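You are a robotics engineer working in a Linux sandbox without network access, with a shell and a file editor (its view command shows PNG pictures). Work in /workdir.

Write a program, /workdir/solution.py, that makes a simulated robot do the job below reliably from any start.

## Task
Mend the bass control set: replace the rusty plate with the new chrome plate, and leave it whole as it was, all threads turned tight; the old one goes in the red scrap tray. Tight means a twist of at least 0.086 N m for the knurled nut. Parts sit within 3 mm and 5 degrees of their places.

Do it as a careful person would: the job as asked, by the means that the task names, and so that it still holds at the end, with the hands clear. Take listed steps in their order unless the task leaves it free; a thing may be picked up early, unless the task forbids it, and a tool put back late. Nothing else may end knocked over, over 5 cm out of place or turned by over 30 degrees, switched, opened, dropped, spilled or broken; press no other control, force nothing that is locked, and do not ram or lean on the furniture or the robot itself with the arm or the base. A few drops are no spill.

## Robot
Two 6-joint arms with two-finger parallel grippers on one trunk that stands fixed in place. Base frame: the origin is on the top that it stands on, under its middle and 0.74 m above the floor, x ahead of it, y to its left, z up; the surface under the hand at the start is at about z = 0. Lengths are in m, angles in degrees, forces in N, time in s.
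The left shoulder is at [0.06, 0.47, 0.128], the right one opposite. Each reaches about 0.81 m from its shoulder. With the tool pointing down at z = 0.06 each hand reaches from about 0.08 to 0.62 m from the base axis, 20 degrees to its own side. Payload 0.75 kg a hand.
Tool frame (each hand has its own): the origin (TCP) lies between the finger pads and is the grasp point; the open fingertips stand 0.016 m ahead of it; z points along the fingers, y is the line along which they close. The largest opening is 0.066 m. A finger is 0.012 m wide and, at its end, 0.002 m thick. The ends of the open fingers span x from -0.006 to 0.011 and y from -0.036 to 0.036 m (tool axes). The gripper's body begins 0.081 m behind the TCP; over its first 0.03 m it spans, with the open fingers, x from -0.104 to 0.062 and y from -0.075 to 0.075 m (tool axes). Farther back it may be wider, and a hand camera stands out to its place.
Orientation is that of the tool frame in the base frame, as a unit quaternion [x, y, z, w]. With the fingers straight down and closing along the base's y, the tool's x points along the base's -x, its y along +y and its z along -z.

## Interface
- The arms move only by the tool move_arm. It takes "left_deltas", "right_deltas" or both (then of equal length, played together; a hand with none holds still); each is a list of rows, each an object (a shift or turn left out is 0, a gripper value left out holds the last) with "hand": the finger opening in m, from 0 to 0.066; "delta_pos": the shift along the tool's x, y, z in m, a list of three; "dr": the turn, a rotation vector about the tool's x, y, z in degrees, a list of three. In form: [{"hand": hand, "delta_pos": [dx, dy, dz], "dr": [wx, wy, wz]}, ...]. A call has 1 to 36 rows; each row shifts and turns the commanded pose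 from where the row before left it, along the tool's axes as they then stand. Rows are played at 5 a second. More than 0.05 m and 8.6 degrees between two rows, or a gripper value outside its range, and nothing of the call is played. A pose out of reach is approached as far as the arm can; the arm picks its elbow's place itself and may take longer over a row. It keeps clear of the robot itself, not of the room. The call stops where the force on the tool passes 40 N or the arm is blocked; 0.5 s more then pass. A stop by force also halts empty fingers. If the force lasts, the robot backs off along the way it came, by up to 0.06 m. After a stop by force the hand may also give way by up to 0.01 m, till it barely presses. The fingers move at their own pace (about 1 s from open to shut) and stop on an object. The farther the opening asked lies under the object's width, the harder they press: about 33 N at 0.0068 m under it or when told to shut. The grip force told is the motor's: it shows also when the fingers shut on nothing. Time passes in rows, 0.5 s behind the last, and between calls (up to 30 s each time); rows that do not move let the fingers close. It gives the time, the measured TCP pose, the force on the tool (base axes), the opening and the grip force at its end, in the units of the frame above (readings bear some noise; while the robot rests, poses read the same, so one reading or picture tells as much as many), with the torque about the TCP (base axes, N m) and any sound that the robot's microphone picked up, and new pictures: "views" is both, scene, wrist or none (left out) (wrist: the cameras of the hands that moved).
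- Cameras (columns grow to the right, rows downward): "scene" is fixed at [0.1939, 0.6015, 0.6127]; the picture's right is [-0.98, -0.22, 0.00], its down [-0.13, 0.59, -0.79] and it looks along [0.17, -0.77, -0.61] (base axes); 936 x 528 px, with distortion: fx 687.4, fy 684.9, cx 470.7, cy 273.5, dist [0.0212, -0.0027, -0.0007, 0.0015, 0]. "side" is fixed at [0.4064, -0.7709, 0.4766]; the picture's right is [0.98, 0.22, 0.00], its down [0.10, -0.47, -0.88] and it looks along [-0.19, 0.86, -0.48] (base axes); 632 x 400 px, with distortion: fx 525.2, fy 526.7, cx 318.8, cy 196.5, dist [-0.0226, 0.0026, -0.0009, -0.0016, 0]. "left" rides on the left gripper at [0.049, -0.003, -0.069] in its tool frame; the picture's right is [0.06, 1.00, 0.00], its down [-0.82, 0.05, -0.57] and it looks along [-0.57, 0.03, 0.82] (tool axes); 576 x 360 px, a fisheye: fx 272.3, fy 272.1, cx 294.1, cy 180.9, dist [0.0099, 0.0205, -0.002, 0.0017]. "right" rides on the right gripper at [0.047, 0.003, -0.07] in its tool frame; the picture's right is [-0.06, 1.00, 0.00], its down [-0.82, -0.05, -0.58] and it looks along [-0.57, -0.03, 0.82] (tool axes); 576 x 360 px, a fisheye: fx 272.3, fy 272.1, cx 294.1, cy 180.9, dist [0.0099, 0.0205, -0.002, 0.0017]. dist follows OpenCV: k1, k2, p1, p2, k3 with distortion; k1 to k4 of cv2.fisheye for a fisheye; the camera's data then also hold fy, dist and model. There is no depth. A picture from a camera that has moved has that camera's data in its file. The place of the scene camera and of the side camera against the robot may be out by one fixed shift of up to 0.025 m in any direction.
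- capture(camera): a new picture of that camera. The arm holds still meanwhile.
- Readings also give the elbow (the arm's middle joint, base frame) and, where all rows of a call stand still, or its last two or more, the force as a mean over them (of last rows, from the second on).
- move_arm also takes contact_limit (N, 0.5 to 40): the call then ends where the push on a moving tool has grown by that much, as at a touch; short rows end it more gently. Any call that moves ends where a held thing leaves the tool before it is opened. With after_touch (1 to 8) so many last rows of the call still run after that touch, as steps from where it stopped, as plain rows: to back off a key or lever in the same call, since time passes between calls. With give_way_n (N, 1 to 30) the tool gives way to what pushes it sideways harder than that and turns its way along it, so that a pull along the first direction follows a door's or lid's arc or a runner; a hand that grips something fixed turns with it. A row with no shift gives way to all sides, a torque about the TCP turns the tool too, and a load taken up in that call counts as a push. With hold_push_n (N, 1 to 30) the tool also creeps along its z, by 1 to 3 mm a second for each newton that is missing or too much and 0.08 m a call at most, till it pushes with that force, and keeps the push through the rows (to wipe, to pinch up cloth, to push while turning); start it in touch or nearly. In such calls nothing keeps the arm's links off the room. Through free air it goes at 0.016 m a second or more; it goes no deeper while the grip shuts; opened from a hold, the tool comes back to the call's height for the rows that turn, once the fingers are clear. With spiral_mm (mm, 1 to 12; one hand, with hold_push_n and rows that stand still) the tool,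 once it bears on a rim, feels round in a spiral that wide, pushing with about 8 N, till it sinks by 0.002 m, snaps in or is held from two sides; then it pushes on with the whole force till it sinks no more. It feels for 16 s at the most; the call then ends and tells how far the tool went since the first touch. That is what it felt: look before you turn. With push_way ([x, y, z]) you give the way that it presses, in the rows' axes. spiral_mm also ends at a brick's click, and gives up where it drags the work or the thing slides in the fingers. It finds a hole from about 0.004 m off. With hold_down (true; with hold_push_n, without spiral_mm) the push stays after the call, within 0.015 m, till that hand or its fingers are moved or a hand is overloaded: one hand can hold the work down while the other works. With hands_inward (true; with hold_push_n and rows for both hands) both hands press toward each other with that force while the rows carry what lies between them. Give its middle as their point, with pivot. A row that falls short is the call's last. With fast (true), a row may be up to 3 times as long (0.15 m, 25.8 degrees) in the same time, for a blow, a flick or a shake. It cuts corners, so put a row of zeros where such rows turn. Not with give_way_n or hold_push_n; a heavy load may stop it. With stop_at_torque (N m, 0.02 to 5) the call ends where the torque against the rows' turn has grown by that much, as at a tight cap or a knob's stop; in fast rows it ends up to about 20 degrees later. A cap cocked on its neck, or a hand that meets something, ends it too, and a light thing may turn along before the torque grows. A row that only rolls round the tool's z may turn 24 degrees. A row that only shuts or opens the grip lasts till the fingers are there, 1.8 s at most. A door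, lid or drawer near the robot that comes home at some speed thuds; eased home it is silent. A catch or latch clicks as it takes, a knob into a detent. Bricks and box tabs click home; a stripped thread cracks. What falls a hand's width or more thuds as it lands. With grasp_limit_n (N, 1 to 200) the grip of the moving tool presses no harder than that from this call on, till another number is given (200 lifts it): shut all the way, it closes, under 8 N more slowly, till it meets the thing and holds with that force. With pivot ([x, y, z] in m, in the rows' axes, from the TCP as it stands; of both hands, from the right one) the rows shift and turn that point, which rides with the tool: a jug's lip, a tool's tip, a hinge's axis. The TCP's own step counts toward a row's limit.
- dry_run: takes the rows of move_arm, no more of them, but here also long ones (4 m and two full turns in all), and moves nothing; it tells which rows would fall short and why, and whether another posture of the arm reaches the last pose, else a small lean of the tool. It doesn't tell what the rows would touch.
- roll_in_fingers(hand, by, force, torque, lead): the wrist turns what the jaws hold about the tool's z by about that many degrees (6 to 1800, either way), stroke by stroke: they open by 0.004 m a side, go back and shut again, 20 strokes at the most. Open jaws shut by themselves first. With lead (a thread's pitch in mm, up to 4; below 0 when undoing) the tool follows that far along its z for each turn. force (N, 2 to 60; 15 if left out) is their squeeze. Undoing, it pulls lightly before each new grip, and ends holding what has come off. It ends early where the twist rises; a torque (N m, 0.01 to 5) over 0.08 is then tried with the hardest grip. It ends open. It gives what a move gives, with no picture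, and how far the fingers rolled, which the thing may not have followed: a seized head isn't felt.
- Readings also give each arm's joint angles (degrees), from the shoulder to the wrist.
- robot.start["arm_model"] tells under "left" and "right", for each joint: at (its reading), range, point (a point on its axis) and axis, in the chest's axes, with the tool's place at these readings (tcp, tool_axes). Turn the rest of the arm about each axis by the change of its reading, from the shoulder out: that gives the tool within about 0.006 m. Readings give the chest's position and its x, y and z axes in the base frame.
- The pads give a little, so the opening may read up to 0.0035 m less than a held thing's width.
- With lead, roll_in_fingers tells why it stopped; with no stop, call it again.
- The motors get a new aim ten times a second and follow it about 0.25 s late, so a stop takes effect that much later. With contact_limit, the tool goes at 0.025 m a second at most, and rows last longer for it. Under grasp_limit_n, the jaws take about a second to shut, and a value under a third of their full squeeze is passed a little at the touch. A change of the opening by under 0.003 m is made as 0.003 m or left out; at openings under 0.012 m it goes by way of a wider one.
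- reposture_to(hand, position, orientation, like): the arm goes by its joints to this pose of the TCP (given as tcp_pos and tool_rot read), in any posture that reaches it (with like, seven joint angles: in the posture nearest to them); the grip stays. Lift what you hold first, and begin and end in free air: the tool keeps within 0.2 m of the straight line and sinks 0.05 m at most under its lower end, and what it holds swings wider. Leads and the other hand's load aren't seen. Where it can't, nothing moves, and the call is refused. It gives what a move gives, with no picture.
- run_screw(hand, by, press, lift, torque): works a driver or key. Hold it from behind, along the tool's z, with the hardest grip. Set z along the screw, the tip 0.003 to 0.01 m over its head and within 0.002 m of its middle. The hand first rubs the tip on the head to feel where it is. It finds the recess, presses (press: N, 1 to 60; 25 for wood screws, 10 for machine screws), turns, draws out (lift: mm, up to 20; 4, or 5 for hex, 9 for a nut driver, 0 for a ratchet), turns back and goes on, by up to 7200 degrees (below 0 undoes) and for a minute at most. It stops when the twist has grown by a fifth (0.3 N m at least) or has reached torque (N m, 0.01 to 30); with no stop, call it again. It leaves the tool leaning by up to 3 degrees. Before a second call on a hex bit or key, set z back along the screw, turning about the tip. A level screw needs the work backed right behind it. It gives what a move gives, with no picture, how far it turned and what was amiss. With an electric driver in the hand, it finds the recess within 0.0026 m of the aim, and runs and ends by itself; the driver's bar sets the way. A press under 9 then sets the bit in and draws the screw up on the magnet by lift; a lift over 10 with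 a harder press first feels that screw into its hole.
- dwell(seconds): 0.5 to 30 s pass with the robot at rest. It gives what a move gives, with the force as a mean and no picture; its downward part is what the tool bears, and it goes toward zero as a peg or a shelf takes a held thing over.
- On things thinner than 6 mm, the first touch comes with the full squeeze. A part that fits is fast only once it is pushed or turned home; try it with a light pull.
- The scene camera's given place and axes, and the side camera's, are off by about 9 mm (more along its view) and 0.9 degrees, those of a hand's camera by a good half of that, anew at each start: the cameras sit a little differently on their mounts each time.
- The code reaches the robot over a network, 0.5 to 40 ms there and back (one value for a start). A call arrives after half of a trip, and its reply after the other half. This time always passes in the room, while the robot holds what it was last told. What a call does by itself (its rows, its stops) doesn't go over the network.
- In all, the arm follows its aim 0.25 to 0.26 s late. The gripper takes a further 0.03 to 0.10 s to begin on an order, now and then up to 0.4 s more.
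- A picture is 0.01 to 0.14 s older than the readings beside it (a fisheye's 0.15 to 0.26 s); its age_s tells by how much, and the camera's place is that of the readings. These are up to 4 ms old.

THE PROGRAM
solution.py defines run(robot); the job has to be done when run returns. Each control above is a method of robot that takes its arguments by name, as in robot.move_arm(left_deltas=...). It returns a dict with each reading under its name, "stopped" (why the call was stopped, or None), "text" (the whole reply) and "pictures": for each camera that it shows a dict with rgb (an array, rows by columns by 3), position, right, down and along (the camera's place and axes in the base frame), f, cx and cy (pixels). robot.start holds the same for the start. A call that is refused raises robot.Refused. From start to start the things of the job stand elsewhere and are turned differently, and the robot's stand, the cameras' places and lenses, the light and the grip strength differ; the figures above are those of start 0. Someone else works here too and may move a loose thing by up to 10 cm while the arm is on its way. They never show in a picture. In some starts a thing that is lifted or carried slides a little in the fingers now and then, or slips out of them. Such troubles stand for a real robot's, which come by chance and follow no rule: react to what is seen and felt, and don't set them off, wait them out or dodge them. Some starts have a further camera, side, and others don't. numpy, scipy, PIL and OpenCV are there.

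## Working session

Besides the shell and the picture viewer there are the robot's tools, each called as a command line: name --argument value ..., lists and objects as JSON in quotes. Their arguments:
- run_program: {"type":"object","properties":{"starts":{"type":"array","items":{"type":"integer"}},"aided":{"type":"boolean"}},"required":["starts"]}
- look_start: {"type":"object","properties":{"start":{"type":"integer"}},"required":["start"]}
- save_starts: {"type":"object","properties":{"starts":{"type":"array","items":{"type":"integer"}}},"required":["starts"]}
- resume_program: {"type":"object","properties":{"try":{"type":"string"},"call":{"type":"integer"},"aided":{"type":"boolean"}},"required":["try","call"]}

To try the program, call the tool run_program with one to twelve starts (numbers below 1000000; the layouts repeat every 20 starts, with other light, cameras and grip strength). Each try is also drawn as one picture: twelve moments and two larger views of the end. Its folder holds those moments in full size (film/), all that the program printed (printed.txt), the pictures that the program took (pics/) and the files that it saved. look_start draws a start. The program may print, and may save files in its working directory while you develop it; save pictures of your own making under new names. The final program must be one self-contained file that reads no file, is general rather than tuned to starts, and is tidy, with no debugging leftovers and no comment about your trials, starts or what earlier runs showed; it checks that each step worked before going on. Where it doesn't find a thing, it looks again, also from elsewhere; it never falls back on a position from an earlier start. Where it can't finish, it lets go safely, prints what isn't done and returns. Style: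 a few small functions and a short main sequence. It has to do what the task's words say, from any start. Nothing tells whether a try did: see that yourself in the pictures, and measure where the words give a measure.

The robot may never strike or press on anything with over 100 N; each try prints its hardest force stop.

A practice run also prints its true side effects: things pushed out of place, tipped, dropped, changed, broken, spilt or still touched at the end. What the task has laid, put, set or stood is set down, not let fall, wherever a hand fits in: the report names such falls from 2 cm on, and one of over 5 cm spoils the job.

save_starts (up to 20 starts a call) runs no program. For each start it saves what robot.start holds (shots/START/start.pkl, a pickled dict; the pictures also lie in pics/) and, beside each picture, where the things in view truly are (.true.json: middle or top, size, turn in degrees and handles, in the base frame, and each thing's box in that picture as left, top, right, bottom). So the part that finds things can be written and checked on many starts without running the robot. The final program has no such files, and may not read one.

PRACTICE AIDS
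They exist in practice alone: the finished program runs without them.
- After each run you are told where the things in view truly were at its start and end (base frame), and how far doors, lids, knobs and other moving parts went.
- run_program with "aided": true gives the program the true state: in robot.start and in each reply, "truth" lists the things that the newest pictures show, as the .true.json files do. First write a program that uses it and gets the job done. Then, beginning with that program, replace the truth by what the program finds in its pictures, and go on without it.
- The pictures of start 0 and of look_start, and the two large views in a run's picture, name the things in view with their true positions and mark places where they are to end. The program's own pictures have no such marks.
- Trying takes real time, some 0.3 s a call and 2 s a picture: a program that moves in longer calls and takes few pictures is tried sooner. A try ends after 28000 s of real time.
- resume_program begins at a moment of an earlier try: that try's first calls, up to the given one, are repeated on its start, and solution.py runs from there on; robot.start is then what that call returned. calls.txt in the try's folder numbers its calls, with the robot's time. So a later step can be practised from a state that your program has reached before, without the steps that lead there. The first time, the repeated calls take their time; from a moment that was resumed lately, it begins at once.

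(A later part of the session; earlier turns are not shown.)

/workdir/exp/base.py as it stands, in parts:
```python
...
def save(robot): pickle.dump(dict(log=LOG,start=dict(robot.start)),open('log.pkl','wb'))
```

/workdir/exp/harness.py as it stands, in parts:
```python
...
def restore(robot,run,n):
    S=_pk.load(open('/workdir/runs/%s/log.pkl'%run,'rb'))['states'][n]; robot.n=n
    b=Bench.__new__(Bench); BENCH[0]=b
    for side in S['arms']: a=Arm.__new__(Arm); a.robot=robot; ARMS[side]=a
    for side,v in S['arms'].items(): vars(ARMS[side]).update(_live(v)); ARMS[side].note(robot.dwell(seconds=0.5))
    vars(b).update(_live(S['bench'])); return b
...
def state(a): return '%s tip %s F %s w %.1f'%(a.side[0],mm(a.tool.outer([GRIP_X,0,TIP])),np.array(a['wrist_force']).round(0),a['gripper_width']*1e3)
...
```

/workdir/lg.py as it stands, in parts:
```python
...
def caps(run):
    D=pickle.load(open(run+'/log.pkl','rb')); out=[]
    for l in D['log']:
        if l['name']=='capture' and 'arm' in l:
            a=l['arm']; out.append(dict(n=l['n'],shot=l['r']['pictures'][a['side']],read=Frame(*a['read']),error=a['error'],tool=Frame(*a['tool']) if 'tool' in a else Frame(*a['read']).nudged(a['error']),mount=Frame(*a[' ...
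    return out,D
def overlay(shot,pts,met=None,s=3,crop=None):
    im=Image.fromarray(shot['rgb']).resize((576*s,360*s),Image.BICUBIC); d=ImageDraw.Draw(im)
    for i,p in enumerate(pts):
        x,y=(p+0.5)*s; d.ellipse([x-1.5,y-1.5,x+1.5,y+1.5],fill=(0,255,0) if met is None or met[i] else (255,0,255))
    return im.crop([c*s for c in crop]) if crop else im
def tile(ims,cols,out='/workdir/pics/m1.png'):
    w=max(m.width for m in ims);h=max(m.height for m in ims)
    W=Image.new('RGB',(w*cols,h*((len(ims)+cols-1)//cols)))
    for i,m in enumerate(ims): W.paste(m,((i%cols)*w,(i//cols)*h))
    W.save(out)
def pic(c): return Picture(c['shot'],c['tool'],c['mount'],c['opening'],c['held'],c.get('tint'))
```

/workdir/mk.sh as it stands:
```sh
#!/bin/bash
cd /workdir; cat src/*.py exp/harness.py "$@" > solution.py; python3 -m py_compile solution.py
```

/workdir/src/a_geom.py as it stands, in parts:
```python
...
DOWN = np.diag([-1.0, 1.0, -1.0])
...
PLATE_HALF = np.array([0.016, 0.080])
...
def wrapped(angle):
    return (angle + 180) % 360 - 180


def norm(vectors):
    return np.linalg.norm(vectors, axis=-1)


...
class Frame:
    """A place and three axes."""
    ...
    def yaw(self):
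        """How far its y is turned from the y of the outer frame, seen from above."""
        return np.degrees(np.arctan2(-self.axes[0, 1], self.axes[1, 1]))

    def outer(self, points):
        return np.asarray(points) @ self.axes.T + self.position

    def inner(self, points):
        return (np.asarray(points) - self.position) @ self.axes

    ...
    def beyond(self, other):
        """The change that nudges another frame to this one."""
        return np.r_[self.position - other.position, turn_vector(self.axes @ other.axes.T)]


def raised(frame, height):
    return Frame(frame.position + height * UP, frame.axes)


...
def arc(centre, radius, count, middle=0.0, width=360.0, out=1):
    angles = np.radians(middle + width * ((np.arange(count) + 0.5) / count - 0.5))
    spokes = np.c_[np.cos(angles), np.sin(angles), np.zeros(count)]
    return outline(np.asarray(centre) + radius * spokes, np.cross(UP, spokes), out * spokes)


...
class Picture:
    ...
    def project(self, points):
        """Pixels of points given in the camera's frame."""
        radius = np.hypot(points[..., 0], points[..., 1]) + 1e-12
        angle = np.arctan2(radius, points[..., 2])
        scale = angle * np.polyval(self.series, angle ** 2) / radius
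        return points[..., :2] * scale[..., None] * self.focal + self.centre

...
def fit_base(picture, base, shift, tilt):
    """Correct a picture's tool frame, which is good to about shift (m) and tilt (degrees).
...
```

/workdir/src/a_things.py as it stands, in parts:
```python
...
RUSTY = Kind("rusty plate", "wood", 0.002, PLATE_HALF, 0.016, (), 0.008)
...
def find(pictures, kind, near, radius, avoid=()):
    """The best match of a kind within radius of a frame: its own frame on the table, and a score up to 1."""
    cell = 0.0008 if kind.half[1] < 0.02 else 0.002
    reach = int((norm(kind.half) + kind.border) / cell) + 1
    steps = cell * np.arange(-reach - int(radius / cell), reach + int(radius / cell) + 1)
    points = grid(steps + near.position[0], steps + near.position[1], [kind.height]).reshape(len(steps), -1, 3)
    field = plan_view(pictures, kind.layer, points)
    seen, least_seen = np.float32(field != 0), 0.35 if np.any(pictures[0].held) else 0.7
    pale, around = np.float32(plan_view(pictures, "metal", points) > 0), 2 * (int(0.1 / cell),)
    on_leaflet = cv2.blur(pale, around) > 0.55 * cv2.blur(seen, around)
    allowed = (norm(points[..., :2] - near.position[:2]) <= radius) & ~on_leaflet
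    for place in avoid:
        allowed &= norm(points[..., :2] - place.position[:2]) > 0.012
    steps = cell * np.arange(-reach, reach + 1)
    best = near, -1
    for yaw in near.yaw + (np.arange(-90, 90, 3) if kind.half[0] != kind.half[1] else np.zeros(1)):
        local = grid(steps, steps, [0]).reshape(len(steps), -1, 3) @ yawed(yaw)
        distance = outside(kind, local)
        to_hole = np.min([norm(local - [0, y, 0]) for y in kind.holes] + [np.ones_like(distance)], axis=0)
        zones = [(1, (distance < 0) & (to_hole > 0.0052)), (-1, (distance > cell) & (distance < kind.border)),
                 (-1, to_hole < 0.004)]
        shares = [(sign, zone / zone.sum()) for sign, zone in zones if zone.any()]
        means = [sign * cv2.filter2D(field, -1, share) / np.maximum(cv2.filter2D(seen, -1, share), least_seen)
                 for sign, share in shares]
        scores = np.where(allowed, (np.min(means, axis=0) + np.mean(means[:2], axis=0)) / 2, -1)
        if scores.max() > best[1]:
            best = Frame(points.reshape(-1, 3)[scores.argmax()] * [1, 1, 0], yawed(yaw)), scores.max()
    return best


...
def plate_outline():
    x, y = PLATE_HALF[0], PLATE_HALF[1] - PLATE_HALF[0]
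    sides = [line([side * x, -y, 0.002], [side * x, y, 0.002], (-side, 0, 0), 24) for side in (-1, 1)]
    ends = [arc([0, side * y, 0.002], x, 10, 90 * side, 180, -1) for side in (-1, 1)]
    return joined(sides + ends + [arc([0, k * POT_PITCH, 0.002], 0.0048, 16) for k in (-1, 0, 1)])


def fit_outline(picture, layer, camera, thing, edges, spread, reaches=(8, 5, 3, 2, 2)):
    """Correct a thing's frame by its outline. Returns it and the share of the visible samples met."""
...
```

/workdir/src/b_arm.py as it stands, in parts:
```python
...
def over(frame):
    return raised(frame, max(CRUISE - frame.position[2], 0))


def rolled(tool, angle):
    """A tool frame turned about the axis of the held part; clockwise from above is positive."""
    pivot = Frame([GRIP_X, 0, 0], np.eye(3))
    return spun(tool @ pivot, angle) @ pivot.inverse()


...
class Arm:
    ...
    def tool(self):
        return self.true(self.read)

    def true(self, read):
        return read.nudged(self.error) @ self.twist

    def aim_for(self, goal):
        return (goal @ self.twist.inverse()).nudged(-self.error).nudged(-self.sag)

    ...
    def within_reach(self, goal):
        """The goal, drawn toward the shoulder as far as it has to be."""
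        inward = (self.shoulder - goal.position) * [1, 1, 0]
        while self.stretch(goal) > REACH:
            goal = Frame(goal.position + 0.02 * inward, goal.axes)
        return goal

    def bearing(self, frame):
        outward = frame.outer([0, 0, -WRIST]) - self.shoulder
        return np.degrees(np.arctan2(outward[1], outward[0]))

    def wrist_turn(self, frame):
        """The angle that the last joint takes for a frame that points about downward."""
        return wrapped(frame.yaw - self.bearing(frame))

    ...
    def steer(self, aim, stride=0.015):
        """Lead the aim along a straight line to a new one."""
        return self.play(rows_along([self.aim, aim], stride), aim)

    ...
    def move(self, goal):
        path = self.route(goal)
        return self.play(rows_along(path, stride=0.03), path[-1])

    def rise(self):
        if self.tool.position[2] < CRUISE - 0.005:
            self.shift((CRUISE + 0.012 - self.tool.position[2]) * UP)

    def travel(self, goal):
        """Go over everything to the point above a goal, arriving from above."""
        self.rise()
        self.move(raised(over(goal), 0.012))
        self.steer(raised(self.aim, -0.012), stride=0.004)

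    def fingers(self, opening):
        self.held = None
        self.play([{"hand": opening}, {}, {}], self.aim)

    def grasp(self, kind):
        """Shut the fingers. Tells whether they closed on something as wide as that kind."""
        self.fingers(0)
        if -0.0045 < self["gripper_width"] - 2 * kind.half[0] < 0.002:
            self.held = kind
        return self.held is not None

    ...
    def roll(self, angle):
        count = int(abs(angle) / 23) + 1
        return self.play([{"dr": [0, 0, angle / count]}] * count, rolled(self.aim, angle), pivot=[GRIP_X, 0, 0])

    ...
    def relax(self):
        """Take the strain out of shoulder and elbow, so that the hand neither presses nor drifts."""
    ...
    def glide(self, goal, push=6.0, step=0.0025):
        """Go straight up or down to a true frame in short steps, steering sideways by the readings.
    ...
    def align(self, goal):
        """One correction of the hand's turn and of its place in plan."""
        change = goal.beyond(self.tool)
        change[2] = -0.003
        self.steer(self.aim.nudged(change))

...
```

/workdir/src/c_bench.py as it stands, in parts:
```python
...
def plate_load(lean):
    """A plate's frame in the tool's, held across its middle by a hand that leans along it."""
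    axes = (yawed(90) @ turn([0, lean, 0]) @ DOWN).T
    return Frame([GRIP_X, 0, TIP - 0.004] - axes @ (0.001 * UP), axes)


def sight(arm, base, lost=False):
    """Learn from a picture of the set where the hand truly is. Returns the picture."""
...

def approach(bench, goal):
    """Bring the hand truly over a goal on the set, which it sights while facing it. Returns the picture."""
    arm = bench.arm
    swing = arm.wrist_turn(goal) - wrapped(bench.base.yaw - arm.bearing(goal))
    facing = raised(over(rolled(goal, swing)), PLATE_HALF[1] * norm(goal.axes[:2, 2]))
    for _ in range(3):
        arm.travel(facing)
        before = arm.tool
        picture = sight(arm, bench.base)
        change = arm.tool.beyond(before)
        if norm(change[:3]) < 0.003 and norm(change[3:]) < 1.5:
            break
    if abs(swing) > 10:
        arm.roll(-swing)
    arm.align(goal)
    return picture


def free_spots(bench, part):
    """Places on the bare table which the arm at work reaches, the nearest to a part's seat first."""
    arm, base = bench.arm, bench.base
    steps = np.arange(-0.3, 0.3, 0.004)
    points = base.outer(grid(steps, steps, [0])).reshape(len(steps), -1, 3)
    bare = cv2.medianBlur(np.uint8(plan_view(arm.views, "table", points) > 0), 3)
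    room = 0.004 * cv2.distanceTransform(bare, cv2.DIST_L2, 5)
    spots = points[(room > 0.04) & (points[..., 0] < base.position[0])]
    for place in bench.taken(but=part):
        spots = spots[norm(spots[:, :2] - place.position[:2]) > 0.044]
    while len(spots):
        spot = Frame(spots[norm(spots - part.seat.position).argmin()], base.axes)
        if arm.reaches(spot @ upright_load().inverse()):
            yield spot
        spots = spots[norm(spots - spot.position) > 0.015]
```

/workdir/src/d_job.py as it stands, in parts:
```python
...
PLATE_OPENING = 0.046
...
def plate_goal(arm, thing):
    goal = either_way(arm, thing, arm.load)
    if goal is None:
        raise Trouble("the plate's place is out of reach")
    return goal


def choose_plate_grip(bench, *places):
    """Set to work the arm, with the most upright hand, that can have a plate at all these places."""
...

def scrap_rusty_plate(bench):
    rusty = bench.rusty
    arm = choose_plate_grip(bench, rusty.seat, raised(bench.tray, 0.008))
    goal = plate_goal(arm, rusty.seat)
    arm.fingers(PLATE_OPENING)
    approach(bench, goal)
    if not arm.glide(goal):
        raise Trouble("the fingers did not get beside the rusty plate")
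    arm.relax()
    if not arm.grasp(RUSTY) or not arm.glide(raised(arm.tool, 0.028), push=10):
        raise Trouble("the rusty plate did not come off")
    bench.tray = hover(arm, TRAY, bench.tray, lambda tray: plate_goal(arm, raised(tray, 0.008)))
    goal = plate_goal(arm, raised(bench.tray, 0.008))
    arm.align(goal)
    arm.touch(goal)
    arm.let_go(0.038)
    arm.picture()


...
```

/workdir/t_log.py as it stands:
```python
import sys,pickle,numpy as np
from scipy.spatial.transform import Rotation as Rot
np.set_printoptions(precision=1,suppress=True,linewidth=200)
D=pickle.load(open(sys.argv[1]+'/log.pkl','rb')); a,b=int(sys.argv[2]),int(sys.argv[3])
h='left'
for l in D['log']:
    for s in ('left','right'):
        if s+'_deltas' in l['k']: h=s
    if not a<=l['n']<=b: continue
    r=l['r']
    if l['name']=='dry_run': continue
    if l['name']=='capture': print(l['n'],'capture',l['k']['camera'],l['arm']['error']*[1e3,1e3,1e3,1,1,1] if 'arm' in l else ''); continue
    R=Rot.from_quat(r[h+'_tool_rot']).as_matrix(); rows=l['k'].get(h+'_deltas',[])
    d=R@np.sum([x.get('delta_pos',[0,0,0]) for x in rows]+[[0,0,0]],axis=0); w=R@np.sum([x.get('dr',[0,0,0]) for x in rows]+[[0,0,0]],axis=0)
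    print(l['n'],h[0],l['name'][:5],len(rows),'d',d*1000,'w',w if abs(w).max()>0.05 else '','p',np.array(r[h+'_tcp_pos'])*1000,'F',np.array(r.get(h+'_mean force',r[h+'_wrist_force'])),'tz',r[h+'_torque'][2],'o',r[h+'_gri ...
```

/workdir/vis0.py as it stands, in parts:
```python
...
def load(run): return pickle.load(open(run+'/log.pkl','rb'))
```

View /workdir/pics/m2.png

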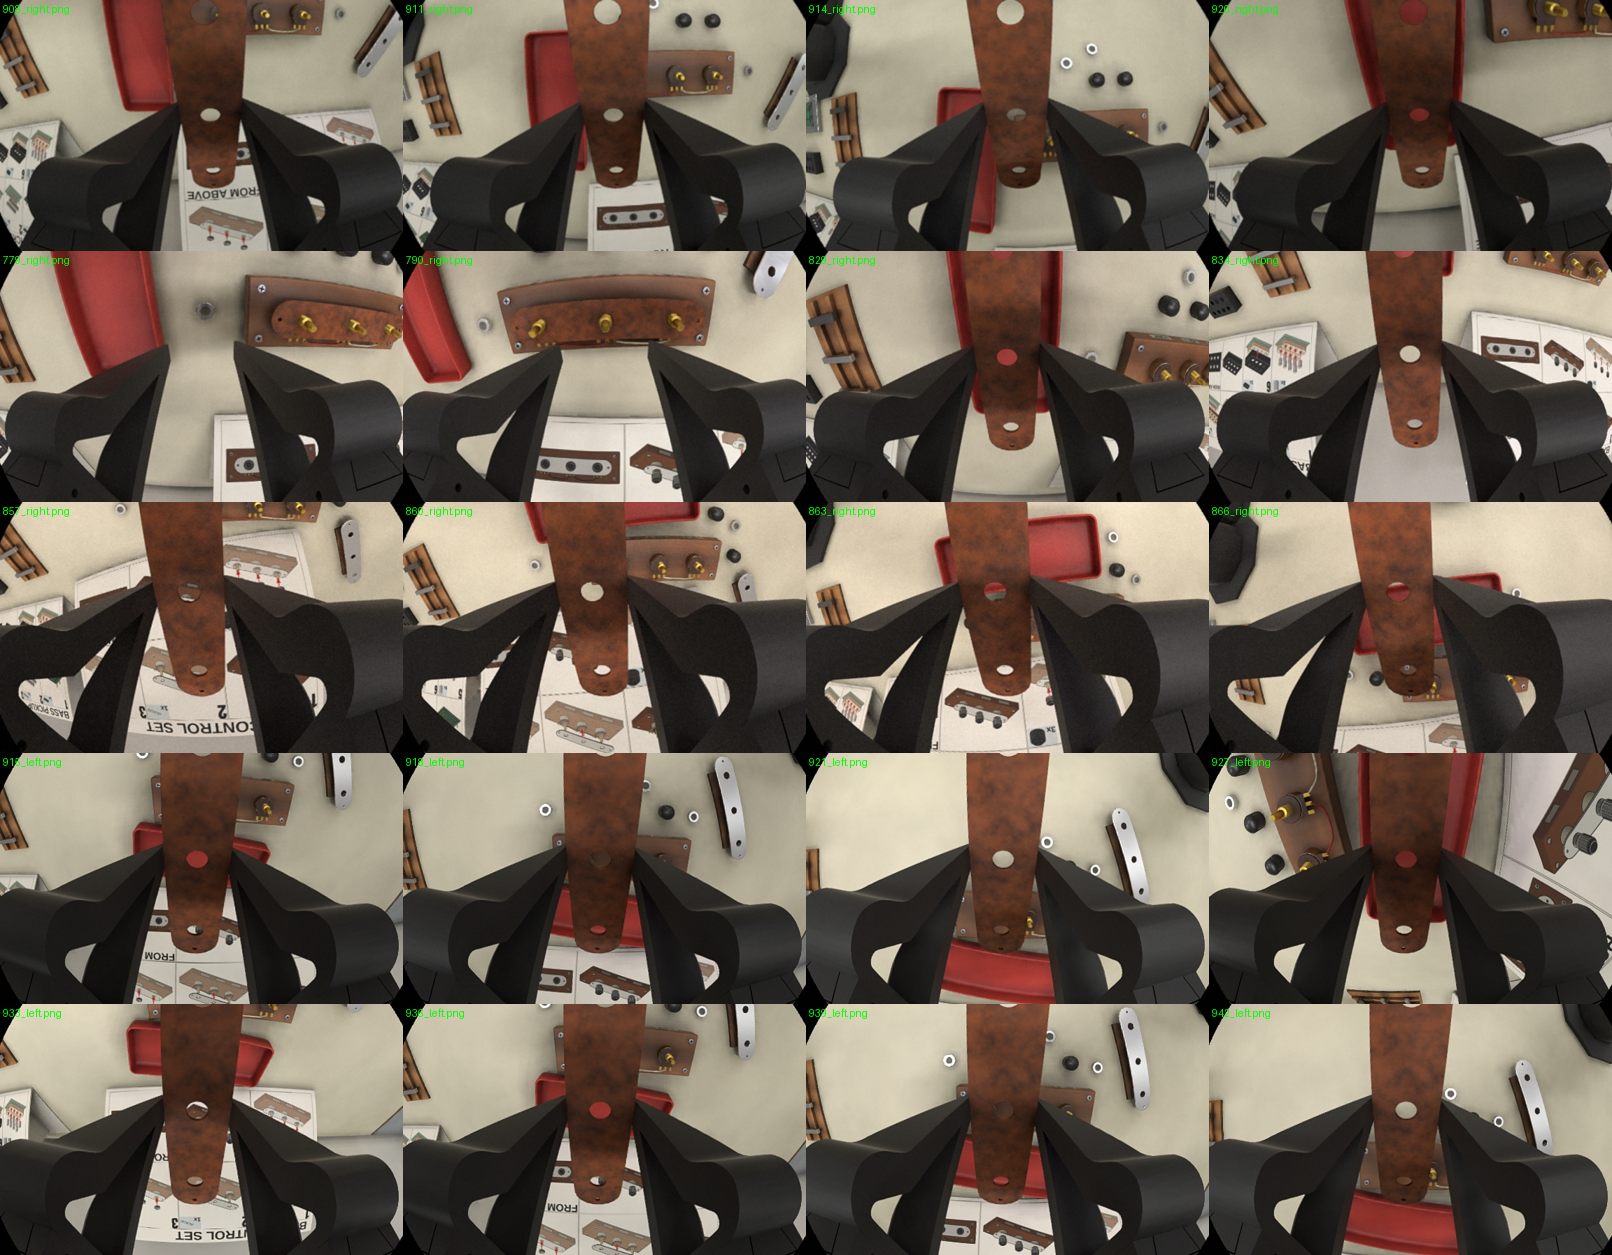

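```bash
cd /workdir && cat > t_rusty.py <<'E'
from lg import *
for s in (4,0,1,12):
    C,D=caps(f'runs/024_start{s}'); print('==',s); T={l['n']:l['r'].get('time') for l in D['log']}; L={l['n']:l for l in D['log']}
    for c in C:
        if c['held'][1]>0.05:
            p=pic(c); H0=Frame(*L[c['n']]['arm']['load'])
            H,q=fit_outline(p,-p.blue*0.5-p.light,p.mount,H0,plate_outline(),[0.003, 0.0007, 0.002, 1, 4, 1.5],(12,8,5,3,2,2))
            print(c['n'],T[c['n']-1],(H.beyond(H0)*[1e3,1e3,1e3,1,1,1]).round(1),round(q,2),c['opening'])
E
python3 t_rusty.py | head -70; python3 t_log.py runs/024_start0 772 784 | cut -c1-150;  python3 t_log.py runs/024_start1 808 815 | cut -c1-150
```

```text
== 4
792 855.9 [-1.3  0.1  1.  -0.1  0.3  1.7] 0.61 0.0313
797 860.0 [-1.4 -0.1  1.6  0.1  0.   1.5] 0.49 0.0313
802 866.2 [-1.6 -0.1  1.3  0.1  0.4  1.4] 0.75 0.031
805 868.5 [-0.8 -0.   0.2 -0.1  0.5  1.4] 0.64 0.031
808 870.8 [-1.5  0.4 -1.7  0.1  3.4  1.9] 0.45 0.031
811 873.1 [-1.2  0.  -1.7  0.2 -0.5  1.4] 0.33 0.031
817 881.3 [-1.4 -0.1  0.9  0.2  0.6  1.3] 0.67 0.031
820 883.6 [-1.8  0.1  1.6  0.5  0.1  1.6] 0.59 0.031
823 885.9 [-1.4  0.   1.1  0.2  0.5  1.5] 0.69 0.031
826 888.2 [-2.7 -0.1  3.4  0.4  1.2  0.3] 0.54 0.031
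832 896.9 [-1.9 -0.1  2.4 -0.2  1.2  0.3] 0.45 0.031
837 903.1 [-2.7 -0.1  3.8  0.1  1.2  0.4] 0.71 0.031
840 905.4 [-1.8 -0.1  2.  -0.4  1.   0.6] 0.59 0.031
843 907.9 [-4.   0.3  1.7  0.4  4.3  0.9] 0.5 0.031
846 910.2 [-2.6  0.3 -0.4  0.1 -1.4  0. ] 0.28 0.031
852 918.6 [-1.9 -0.   2.5  0.   1.   0.4] 0.7 0.031
855 920.9 [-1.9 -0.1  2.8  0.   1.2  0.3] 0.54 0.031
858 923.2 [-2.3 -0.1  2.6  0.2  1.4  0.4] 0.65 0.031
861 925.5 [-2.4 -0.1  2.7  0.3  1.2  0.5] 0.53 0.031
867 934.8 [-2.  -0.1  2.8 -0.   1.   0.4] 0.46 0.031
== 0
778 847.3 [-0.3 -0.3 -0.   0.1 -0.9  0.7] 0.49 0.031
783 853.2 [ 0.7  0.   1.5  0.1 -0.8  0.3] 0.76 0.031
== 1
779 835.2 [-0.2 -0.2 -1.  -0.1 -0.5  0.8] 0.33 0.0311
785 843.9 [-0.6 -0.2 -0.9 -0.2  0.   0.7] 0.67 0.0311
788 846.1 [-0.2 -0.3 -1.   0.1 -0.4  0.5] 0.67 0.0311
791 848.3 [-0.  -0.3 -0.9  0.  -0.4  0.5] 0.62 0.0311
794 850.5 [-0.1 -0.1 -1.   0.  -0.1  0.6] 0.56 0.0311
800 859.5 [ 1.5  0.4 -4.6  0.3  2.3  0.9] 0.58 0.0311
805 867.6 [-0.6 -0.2  2.5 -0.2  0.4  0.2] 0.62 0.0311
808 869.8 [-0.2 -0.2  2.   0.   0.2  0. ] 0.64 0.0311
811 872.0 [ 0.2  0.   1.6 -0.   0.5  0.2] 0.72 0.0311
814 874.2 [-0.1 -0.1  2.2  0.1  0.2  0.1] 0.47 0.0311
== 12
773 847.3 [ 0.7  0.  -0.5  0.1 -0.2 -0.6] 0.64 0.031
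778 855.4 [ 0.7 -0.  -0.4  0.2 -0.4 -0.6] 0.71 0.031
781 857.7 [ 0.6  0.  -0.4  0.1 -0.3 -0.5] 0.55 0.031
784 860.0 [ 0.6 -0.  -0.9  0.1  0.1 -0.5] 0.61 0.031
787 862.4 [ 0.8  0.  -0.6  0.1 -0.1 -0.6] 0.58 0.031
793 871.6 [ 0.4  0.1  0.   0.2 -0.5 -0.4] 0.55 0.031
798 879.8 [ 0.7 -0.  -0.4  0.1 -0.3 -0.6] 0.67 0.031
801 882.1 [ 0.8  0.1 -0.6  0.2 -0.2 -0.5] 0.58 0.031
804 884.4 [ 0.5 -0.  -0.5  0.2  0.  -0.6] 0.55 0.031
807 886.6 [ 0.9  0.  -0.7  0.3 -0.2 -0.6] 0.54 0.031
813 896.1 [ 0.3  0.2  0.2  0.3 -0.5 -0.3] 0.54 0.031
818 904.3 [ 0.8  0.  -0.4  0.  -0.4 -0.6] 0.67 0.031
821 906.6 [ 0.8 -0.  -0.6  0.3 -0.2 -0.6] 0.56 0.031
824 908.9 [ 0.7 -0.  -0.7  0.1  0.  -0.5] 0.56 0.031
827 911.1 [ 0.9  0.  -0.7  0.1 -0.1 -0.6] 0.57 0.031
833 920.3 [ 0.3  0.2  0.2  0.3 -0.5 -0.4] 0.56 0.031
838 928.4 [ 0.8  0.  -0.5  0.1 -0.2 -0.6] 0.63 0.031
841 930.7 [ 0.6 -0.  -0.3  0.3 -0.2 -0.6] 0.58 0.031
844 933.0 [ 0.7 -0.  -0.7  0.1  0.  -0.5] 0.58 0.031
847 935.4 [ 0.8 -0.  -0.5  0.1  0.3 -0.5] 0.57 0.031
853 944.4 [ 0.4  0.2  0.1  0.2 -0.4 -0.4] 0.57 0.031
858 952.5 [ 0.7 -0.  -0.3  0.1 -0.3 -0.5] 0.64 0.031
861 954.7 [ 0.6  0.  -0.4  0.1 -0.1 -0.5] 0.56 0.031
864 957.0 [-0.  -0.  -0.1  0.   0.5 -0.5] 0.55 0.031
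867 959.3 [ 0.9  0.  -0.8  0.1 -0.1 -0.6] 0.58 0.031
873 968.8 [ 0.6  0.1 -0.1  0.2 -0.3 -0.4] 0.52 0.031
879 978.1 [ 0.7 -0.  -0.4 -0.2 -0.2 -0.6] 0.69 0.031
882 980.4 [ 0.6 -0.  -0.3  0.1 -0.1 -0.6] 0.55 0.031
885 982.7 [ 0.5 -0.  -0.4  0.   0.2 -0.5] 0.56 0.031
888 985.0 [ 0.8 -0.  -0.6  0.   0.3 -0.5] 0.52 0.031
772 r move_ 1 d [-0.   0.4  2.5] w  p [368.5 -43.7  76.2] F [ 0.3  0.6 -5. ] tz 0.09 o 0.031
774 r move_ 3 d [ 0.6  1.1 39.3] w  p [369.2 -42.9 113. ] F [ 1.7  0.6 -4.6] tz 0.13 o 0.031
775 r move_ 12 d [-175.3  -99.6   -3.3] w [ -8.5  -0.8 -90.2] p [ 321.3 -256.8  108. ] F [ 6.7  5.4 -0.6] tz 0.02 o 0.031
776 r move_ 3 d [  0.    0.1 -12. ] w  p [ 320.9 -257.1  102.5] F [1.6 1.4 1.7] tz 0.1 o 0.031
777 r dwell 0 d [0. 0. 0.] w  p [ 320.8 -257.2  102.2] F [1.7 1.5 2.3] tz 0.07 o 0.031
778 capture right [-0.3 -0.1 -1.5  0.2 -3.1 -0. ]
779 r move_ 4 d [-20.9   0.7 100.3] w [0.  0.  0.3] p [ 298.2 -261.2  192. ] F [ 0.8 -0.8 -5.7] tz 0.13 o 0.031
780 r move_ 4 d [ -0.   0. -12.] w  p [ 300.  -259.6  186.7] F [4.8 3.7 2.2] tz 0.05 o 0.031
781 r move_ 3 d [62.  -4.9 50.9] w [  0.2 -24.    0.4] p [ 371.  -266.3  213.8] F [ 3.5  1.6 -2.6] tz 0.05 o 0.031
782 r dwell 0 d [0. 0. 0.] w  p [ 371.8 -266.1  214.1] F [ 2.6  2.2 -2.7] tz -0.01 o 0.031
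783 capture right [-0.3 -0.1 -1.5  0.2 -3.1 -0. ]
784 r move_ 3 d [-21.7   0.  -16.2] w [-0.2 18.  -0.1] p [ 351.2 -265.4  201.2] F [-2.1 -2.4 -1.2] tz 0.03 o 0.0
808 capture right [ 7.1  5.5 -1.2 -1.6  1.3 -0. ]
809 r move_ 3 d [-22.8  -0.2  -6.1] w [-0.1 18.   0.3] p [238.8 -52.6 193.7] F [ -7.5 -11.6  -5.2] tz -0.17 o 0.0311
810 r dwell 0 d [0. 0. 0.] w  p [238.4 -52.3 193.8] F [ -6.8 -10.9  -5.1] tz -0.15 o 0.0311
811 capture right [ 7.1  5.5 -1.2 -1.6  1.3 -0. ]
812 r move_ 3 d [-23.6  -0.2   1.3] w [-0.1 18.   0.3] p [216.6 -52.3 190.2] F [ -9.4 -12.5  -5.9] tz -0.16 o 0.0311
813 r dwell 0 d [0. 0. 0.] w  p [216.1 -52.  190.6] F [ -8.  -11.9  -4.7] tz -0.13 o 0.0311
814 capture right [ 7.1  5.5 -1.2 -1.6  1.3 -0. ]
815 r move_ 4 d [ 2.  10.  -3.8] w [  0.1 -30.   -0.4] p [221.4 -39.1 181.4] F [1.2 4.5 1.8] tz -0.02 o 0.0
```

```bash
cd /workdir && for s in 4 0 1 12; do echo == $s; grep -A3 ">> park" runs/024_start$s/trace.txt | grep -E "park|False" | cut -c1-120 | paste - - | awk '{print $4,$8,$9,$10,$11,$12,$13,$14,$15,$16,$17,$18,$19,$20,$21,$22}'; done; ls runs/024_start4/film; python3 - <<'E'
from PIL import Image
import glob
ims=[Image.open('runs/024_start12/pics/927_left.png').crop((0,0,240,200)).resize((840,700),Image.BICUBIC)]
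for s in (0,9,17):
    import json
    t=[t for t in json.load(open(f'shots/{s}/pics/000_scene.true.json'))['things'] if t['name']=='chrome plate']
    if t:
        b=t[0]['box']; c=((b[0]+b[2])//2,(b[1]+b[3])//2); ims.append(Image.open(f'shots/{s}/pics/000_scene.png').crop((c[0]-96,c[1]-80,c[0]+96,c[1]+80)).resize((840,700),Image.BICUBIC))
W=Image.new('RGB',(1680,1400))
for i,m in enumerate(ims): W.paste(m,(i%2*840,i//2*700))
W.save('pics/m1.png')
E
```

```text
== 4
knob17.5 miss [ 0. -0.6 6.5 -0.7 -0.2 0.2] l tip [194.7 15.3 1.5] F [
knob69.5 miss [ 0.1 -0.5 7. -0.4 -0.2 0.1] l tip [197.4 91.6 2. ] F
knob121.5 miss [-0.3 -0.1 6.3 -0.3 -0.1 -0.1] l tip [196.2 135.9 1.3] F [ 0.
nut121.5 miss [-0.7 -0.1 5.1 -0.1 -0.2 -0.2] l tip [266.5 205.4 0.5] F [-2. 1.
nut69.5 miss [-0.2 0.1 4.5 -0.4 -0.2 -0.3] l tip [173.9 51.7 0.1] F [1. 0.
nut17.5               
== 0
knob-98.2 miss [-0.3 0.2 6. 0.4 -0.2 0.2] r tip [298.9 -97.5 1. ] F [-2.
knob-46.2 miss [-0.1 -0. 6.8 0.4 -0.6 -0. ] r tip [299.5 -45.7 1.8] F [1.
knob5.8 miss [ 0.3 -0.1 5.8 -0.6 -0.5 0.4] l tip [296.1 5.8 0.8] F [
nut5.8 miss [ 0.2 -0.2 6.2 -0.8 -0.8 -0.4] l tip [296.3 49.8 0.8] F [-0.
nut-46.2 miss [-0.1 -0.6 4.1 0.8 -0.4 0.1] r tip [263.3 -74.1 -0.3] F [-3. -5.
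nut-98.2 miss [ 0.3 0.9 4.3 0.3 -0.7 -0.4] r tip [ 367.3 -177.1 -0. ]
== 1
knob-29.2 miss [ 0.2 0.3 4.8 0.7 -0.3 0.1] r tip [ 319. -112.8 -0.2] F
knob22.8 miss [-0. 0.3 6.3 -0.2 -0.6 0.1] l tip [249.6 109.3 1.3] F [ 0.
knob74.7 miss [-0.2 -0.2 6.2 -0.2 -0.4 0.1] l tip [312.3 150.4 1.1] F [-0. 0.
nut74.7 miss [ 0.3 -0.1 5.9 -0.5 0.1 0.5] l tip [264.8 149.2 0.7] F [
nut22.8 miss [ 0.3 -0. 5.4 -0.4 -0.2 -0.2] l tip [205.9 103.9 -0.6] F [
nut-29.2 miss [-0.8 0. 6. 0.3 -0.2 -0.7] r tip [ 315.1 -157.2 0.8] F [-1.
== 12
knob66.0 miss [ 0.2 0.4 7.5 -0.6 -0.3 0.1] l tip [302.4 64.4 2.5] F [0.
knob118.0 miss [-0.1 -0. 7.8 -0.7 -0.5 -0. ] l tip [300.7 116. 2.8] F [-2.
knob170.0 miss [-1.1 -0. 6.8 -0.3 -0.3 -0. ] l tip [302.1 176.2 1.8] F [-0.
nut170.0 miss [-0.1 0.2 4.9 0.1 -0.1 -0.6] l tip [301.9 220.6 0.3] F [-1. 1.
nut118.0 miss [ 0.6 0.2 4.8 -0.1 -0. -0.2] l tip [268.4 147.5 0.4] F [-0.
nut66.0 miss [ 0.3 -0.5 5.3 -0.1 0.1 -0.1] l tip [303.7 15.7 0.2] F [-4.
00_0s.png
01_36s.png
02_64s.png
03_128s.png
04_178s.png
05_245s.png
06_303s.png
07_420s.png
08_576s.png
09_748s.png
10_830s.png
11_938s.png
```

View /workdir/pics/m1.png

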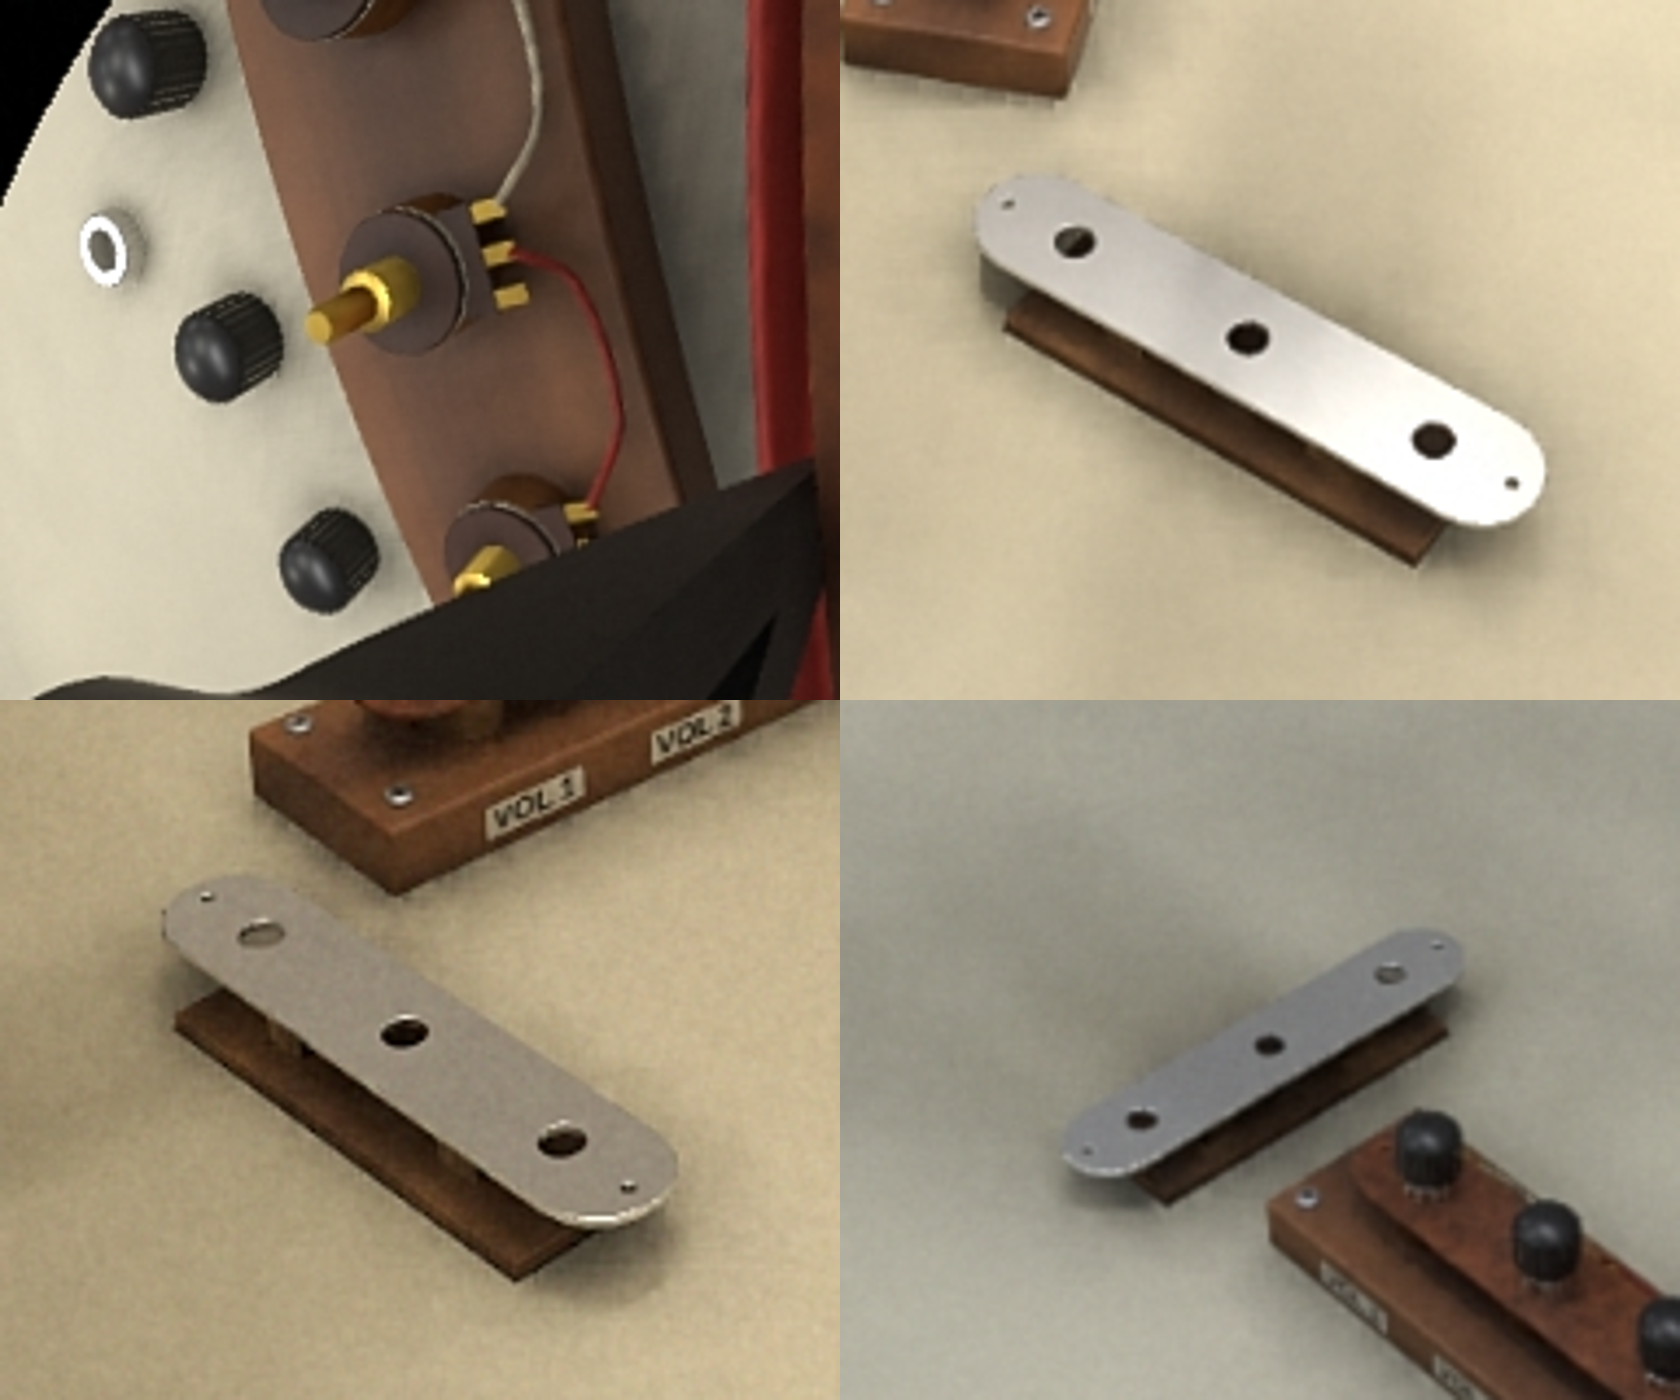

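```bash
cd /workdir && python3 - <<'E'
from lg import *
C,D=caps('runs/024_start12'); base=Frame(*[v for v in D['states'][722]['bench']['base'][1:]])
ims=[]
for c in C:
    if c['n'] in (773,793,813):
        p=pic(c); t,met=fit_base(p,base,0.004,1.5); cam=t@p.mount; print(met,base.inner(cam.position)*1e3)
        pts=[]
        for k in (-1,0,1):
            for z in (0.024,0.028,0.032):
                pts+=[[x,k*0.052+y,z] for x in (0.016,0.020) for y in (0.0052,)]
            pts+=list(arc([0,k*0.052,0.034],0.012,16)[0])
        ims.append(overlay(c['shot'],p.project(cam.inner(base.outer(np.array(pts)))),s=4,crop=(30,0,220,190)))
tile(ims,3)
E
```

```text
[31  0  0] [ 93.16   9.73 168.66]
[23  0  0] [101.05  12.87 165.9 ]
[31  0  0] [100.18  12.66 168.33]
```

View /workdir/pics/m1.png

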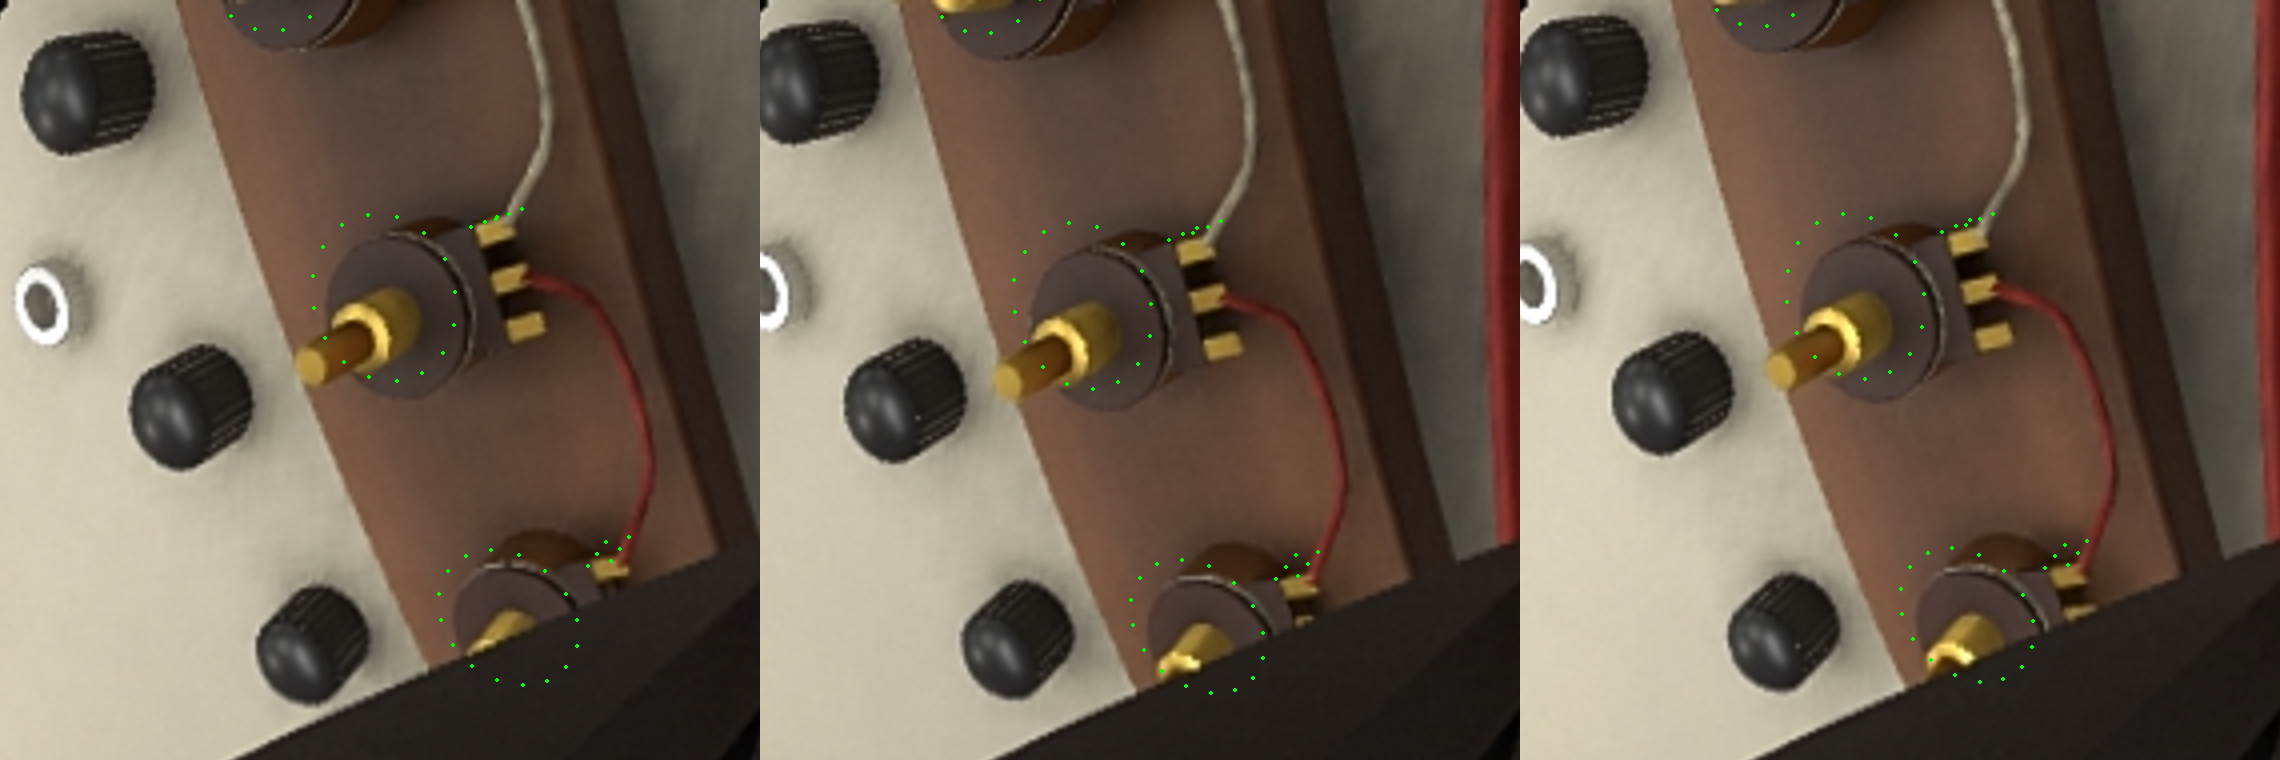

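```bash
cd /workdir && python3 - <<'E'
p='src/c_bench.py'; s=open(p).read()
s=s.replace("TIP - 0.004] - axes","TIP - 0.008] - axes")
old=s[s.index('def approach('):s.index('def free_spots')]
new='''def facing(arm, goal, yaw):
    """How far the last joint has to roll a hand at goal to give it that yaw."""
    return arm.wrist_turn(goal) - wrapped(yaw - arm.bearing(goal))


def approach(bench, goal):
    """Bring the hand truly over a goal on the set, which it sights while facing it. Returns the picture."""
    arm = bench.arm
    swing = facing(arm, goal, bench.base.yaw)
    for _ in range(3):
        arm.travel(raised(over(rolled(goal, swing)), PLATE_HALF[1] * norm(goal.axes[:2, 2])))
        before = arm.tool
        picture = sight(arm, bench.base)
        change = arm.tool.beyond(before)
        if norm(change[:3]) < 0.003 and norm(change[3:]) < 1.5:
            break
    if abs(swing) > 10:
        arm.roll(-swing)
    arm.align(goal)
    return picture


'''
s=s.replace(old,new)
open(p,'w').write(s)
p='src/a_things.py'; s=open(p).read()
s=s.replace("0.35 if np.any","0.3 if np.any")
open(p,'w').write(s)
p='src/d_job.py'; s=open(p).read()
s=s.replace('''def scrap_rusty_plate(bench):''','''def across_tray(arm, tray):
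    """Where the hand sees the tray past the plate that it carries."""
    goal = plate_goal(arm, raised(tray, 0.01))
    view = raised(rolled(goal, 90 * np.sign(arm.wrist_turn(goal))), 0.13)
    return arm.within_reach(view @ Frame([0.015, 0, 0], np.eye(3)))


def scrap_rusty_plate(bench):''')
s=s.replace("lambda tray: plate_goal(arm, raised(tray, 0.008)))","lambda tray: across_tray(arm, tray))")
s=s.replace('''    goal = plate_goal(arm, raised(bench.tray, 0.008))
    arm.align(goal)
''','''    goal = plate_goal(arm, raised(bench.tray, 0.01))
    arm.travel(goal)
''')
s=s.replace("raised(bench.tray, 0.008)","raised(bench.tray, 0.01)")
open(p,'w').write(s)
E
cat > exp/x1.py <<'E'
def main(robot):
    bench=restore(robot,'024_start1',729); rusty=bench.rusty
    arm = choose_plate_grip(bench, rusty.seat, raised(bench.tray, 0.01))
    goal = plate_goal(arm, rusty.seat); arm.fingers(PLATE_OPENING); approach(bench, goal); print(arm.glide(goal)); arm.relax(); print(arm.grasp(RUSTY),state(arm))
    arm.glide(raised(arm.tool, 0.028), push=10); arm.rise(); H0=arm.load
    def look(tag):
        p=arm.picture(); H,q=fit_outline(p,-p.blue*0.5-p.light,p.mount,arm.load,plate_outline(),[0.003, 0.0007, 0.002, 1, 4, 1.5],(12,8,5,3,2,2)); arm.load=H if q>0.5 else arm.load
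        print(tag,arm.reply['time'],(H.beyond(H0)*[1e3,1e3,1e3,1,1,1]).round(1),round(q,2))
    A=Frame([0.25,-0.25,0.11],DOWN); B=Frame([0.25,-0.1,0.11],DOWN); arm.move(A); look('start')
    for i in range(2): arm.robot.dwell(seconds=30); look('rest')
    for stride in (0.008,0.03,0.048):
        for i in range(4):
            arm.steer(arm.aim_for(B),stride); arm.steer(arm.aim_for(A),stride); look(stride)
    for i in range(4):
        arm.steer(arm.aim_for(raised(A,0.1)),0.03); arm.steer(arm.aim_for(A),0.03); look('up')
E
./mk.sh exp/x1.py
```

```text
(no output)
```

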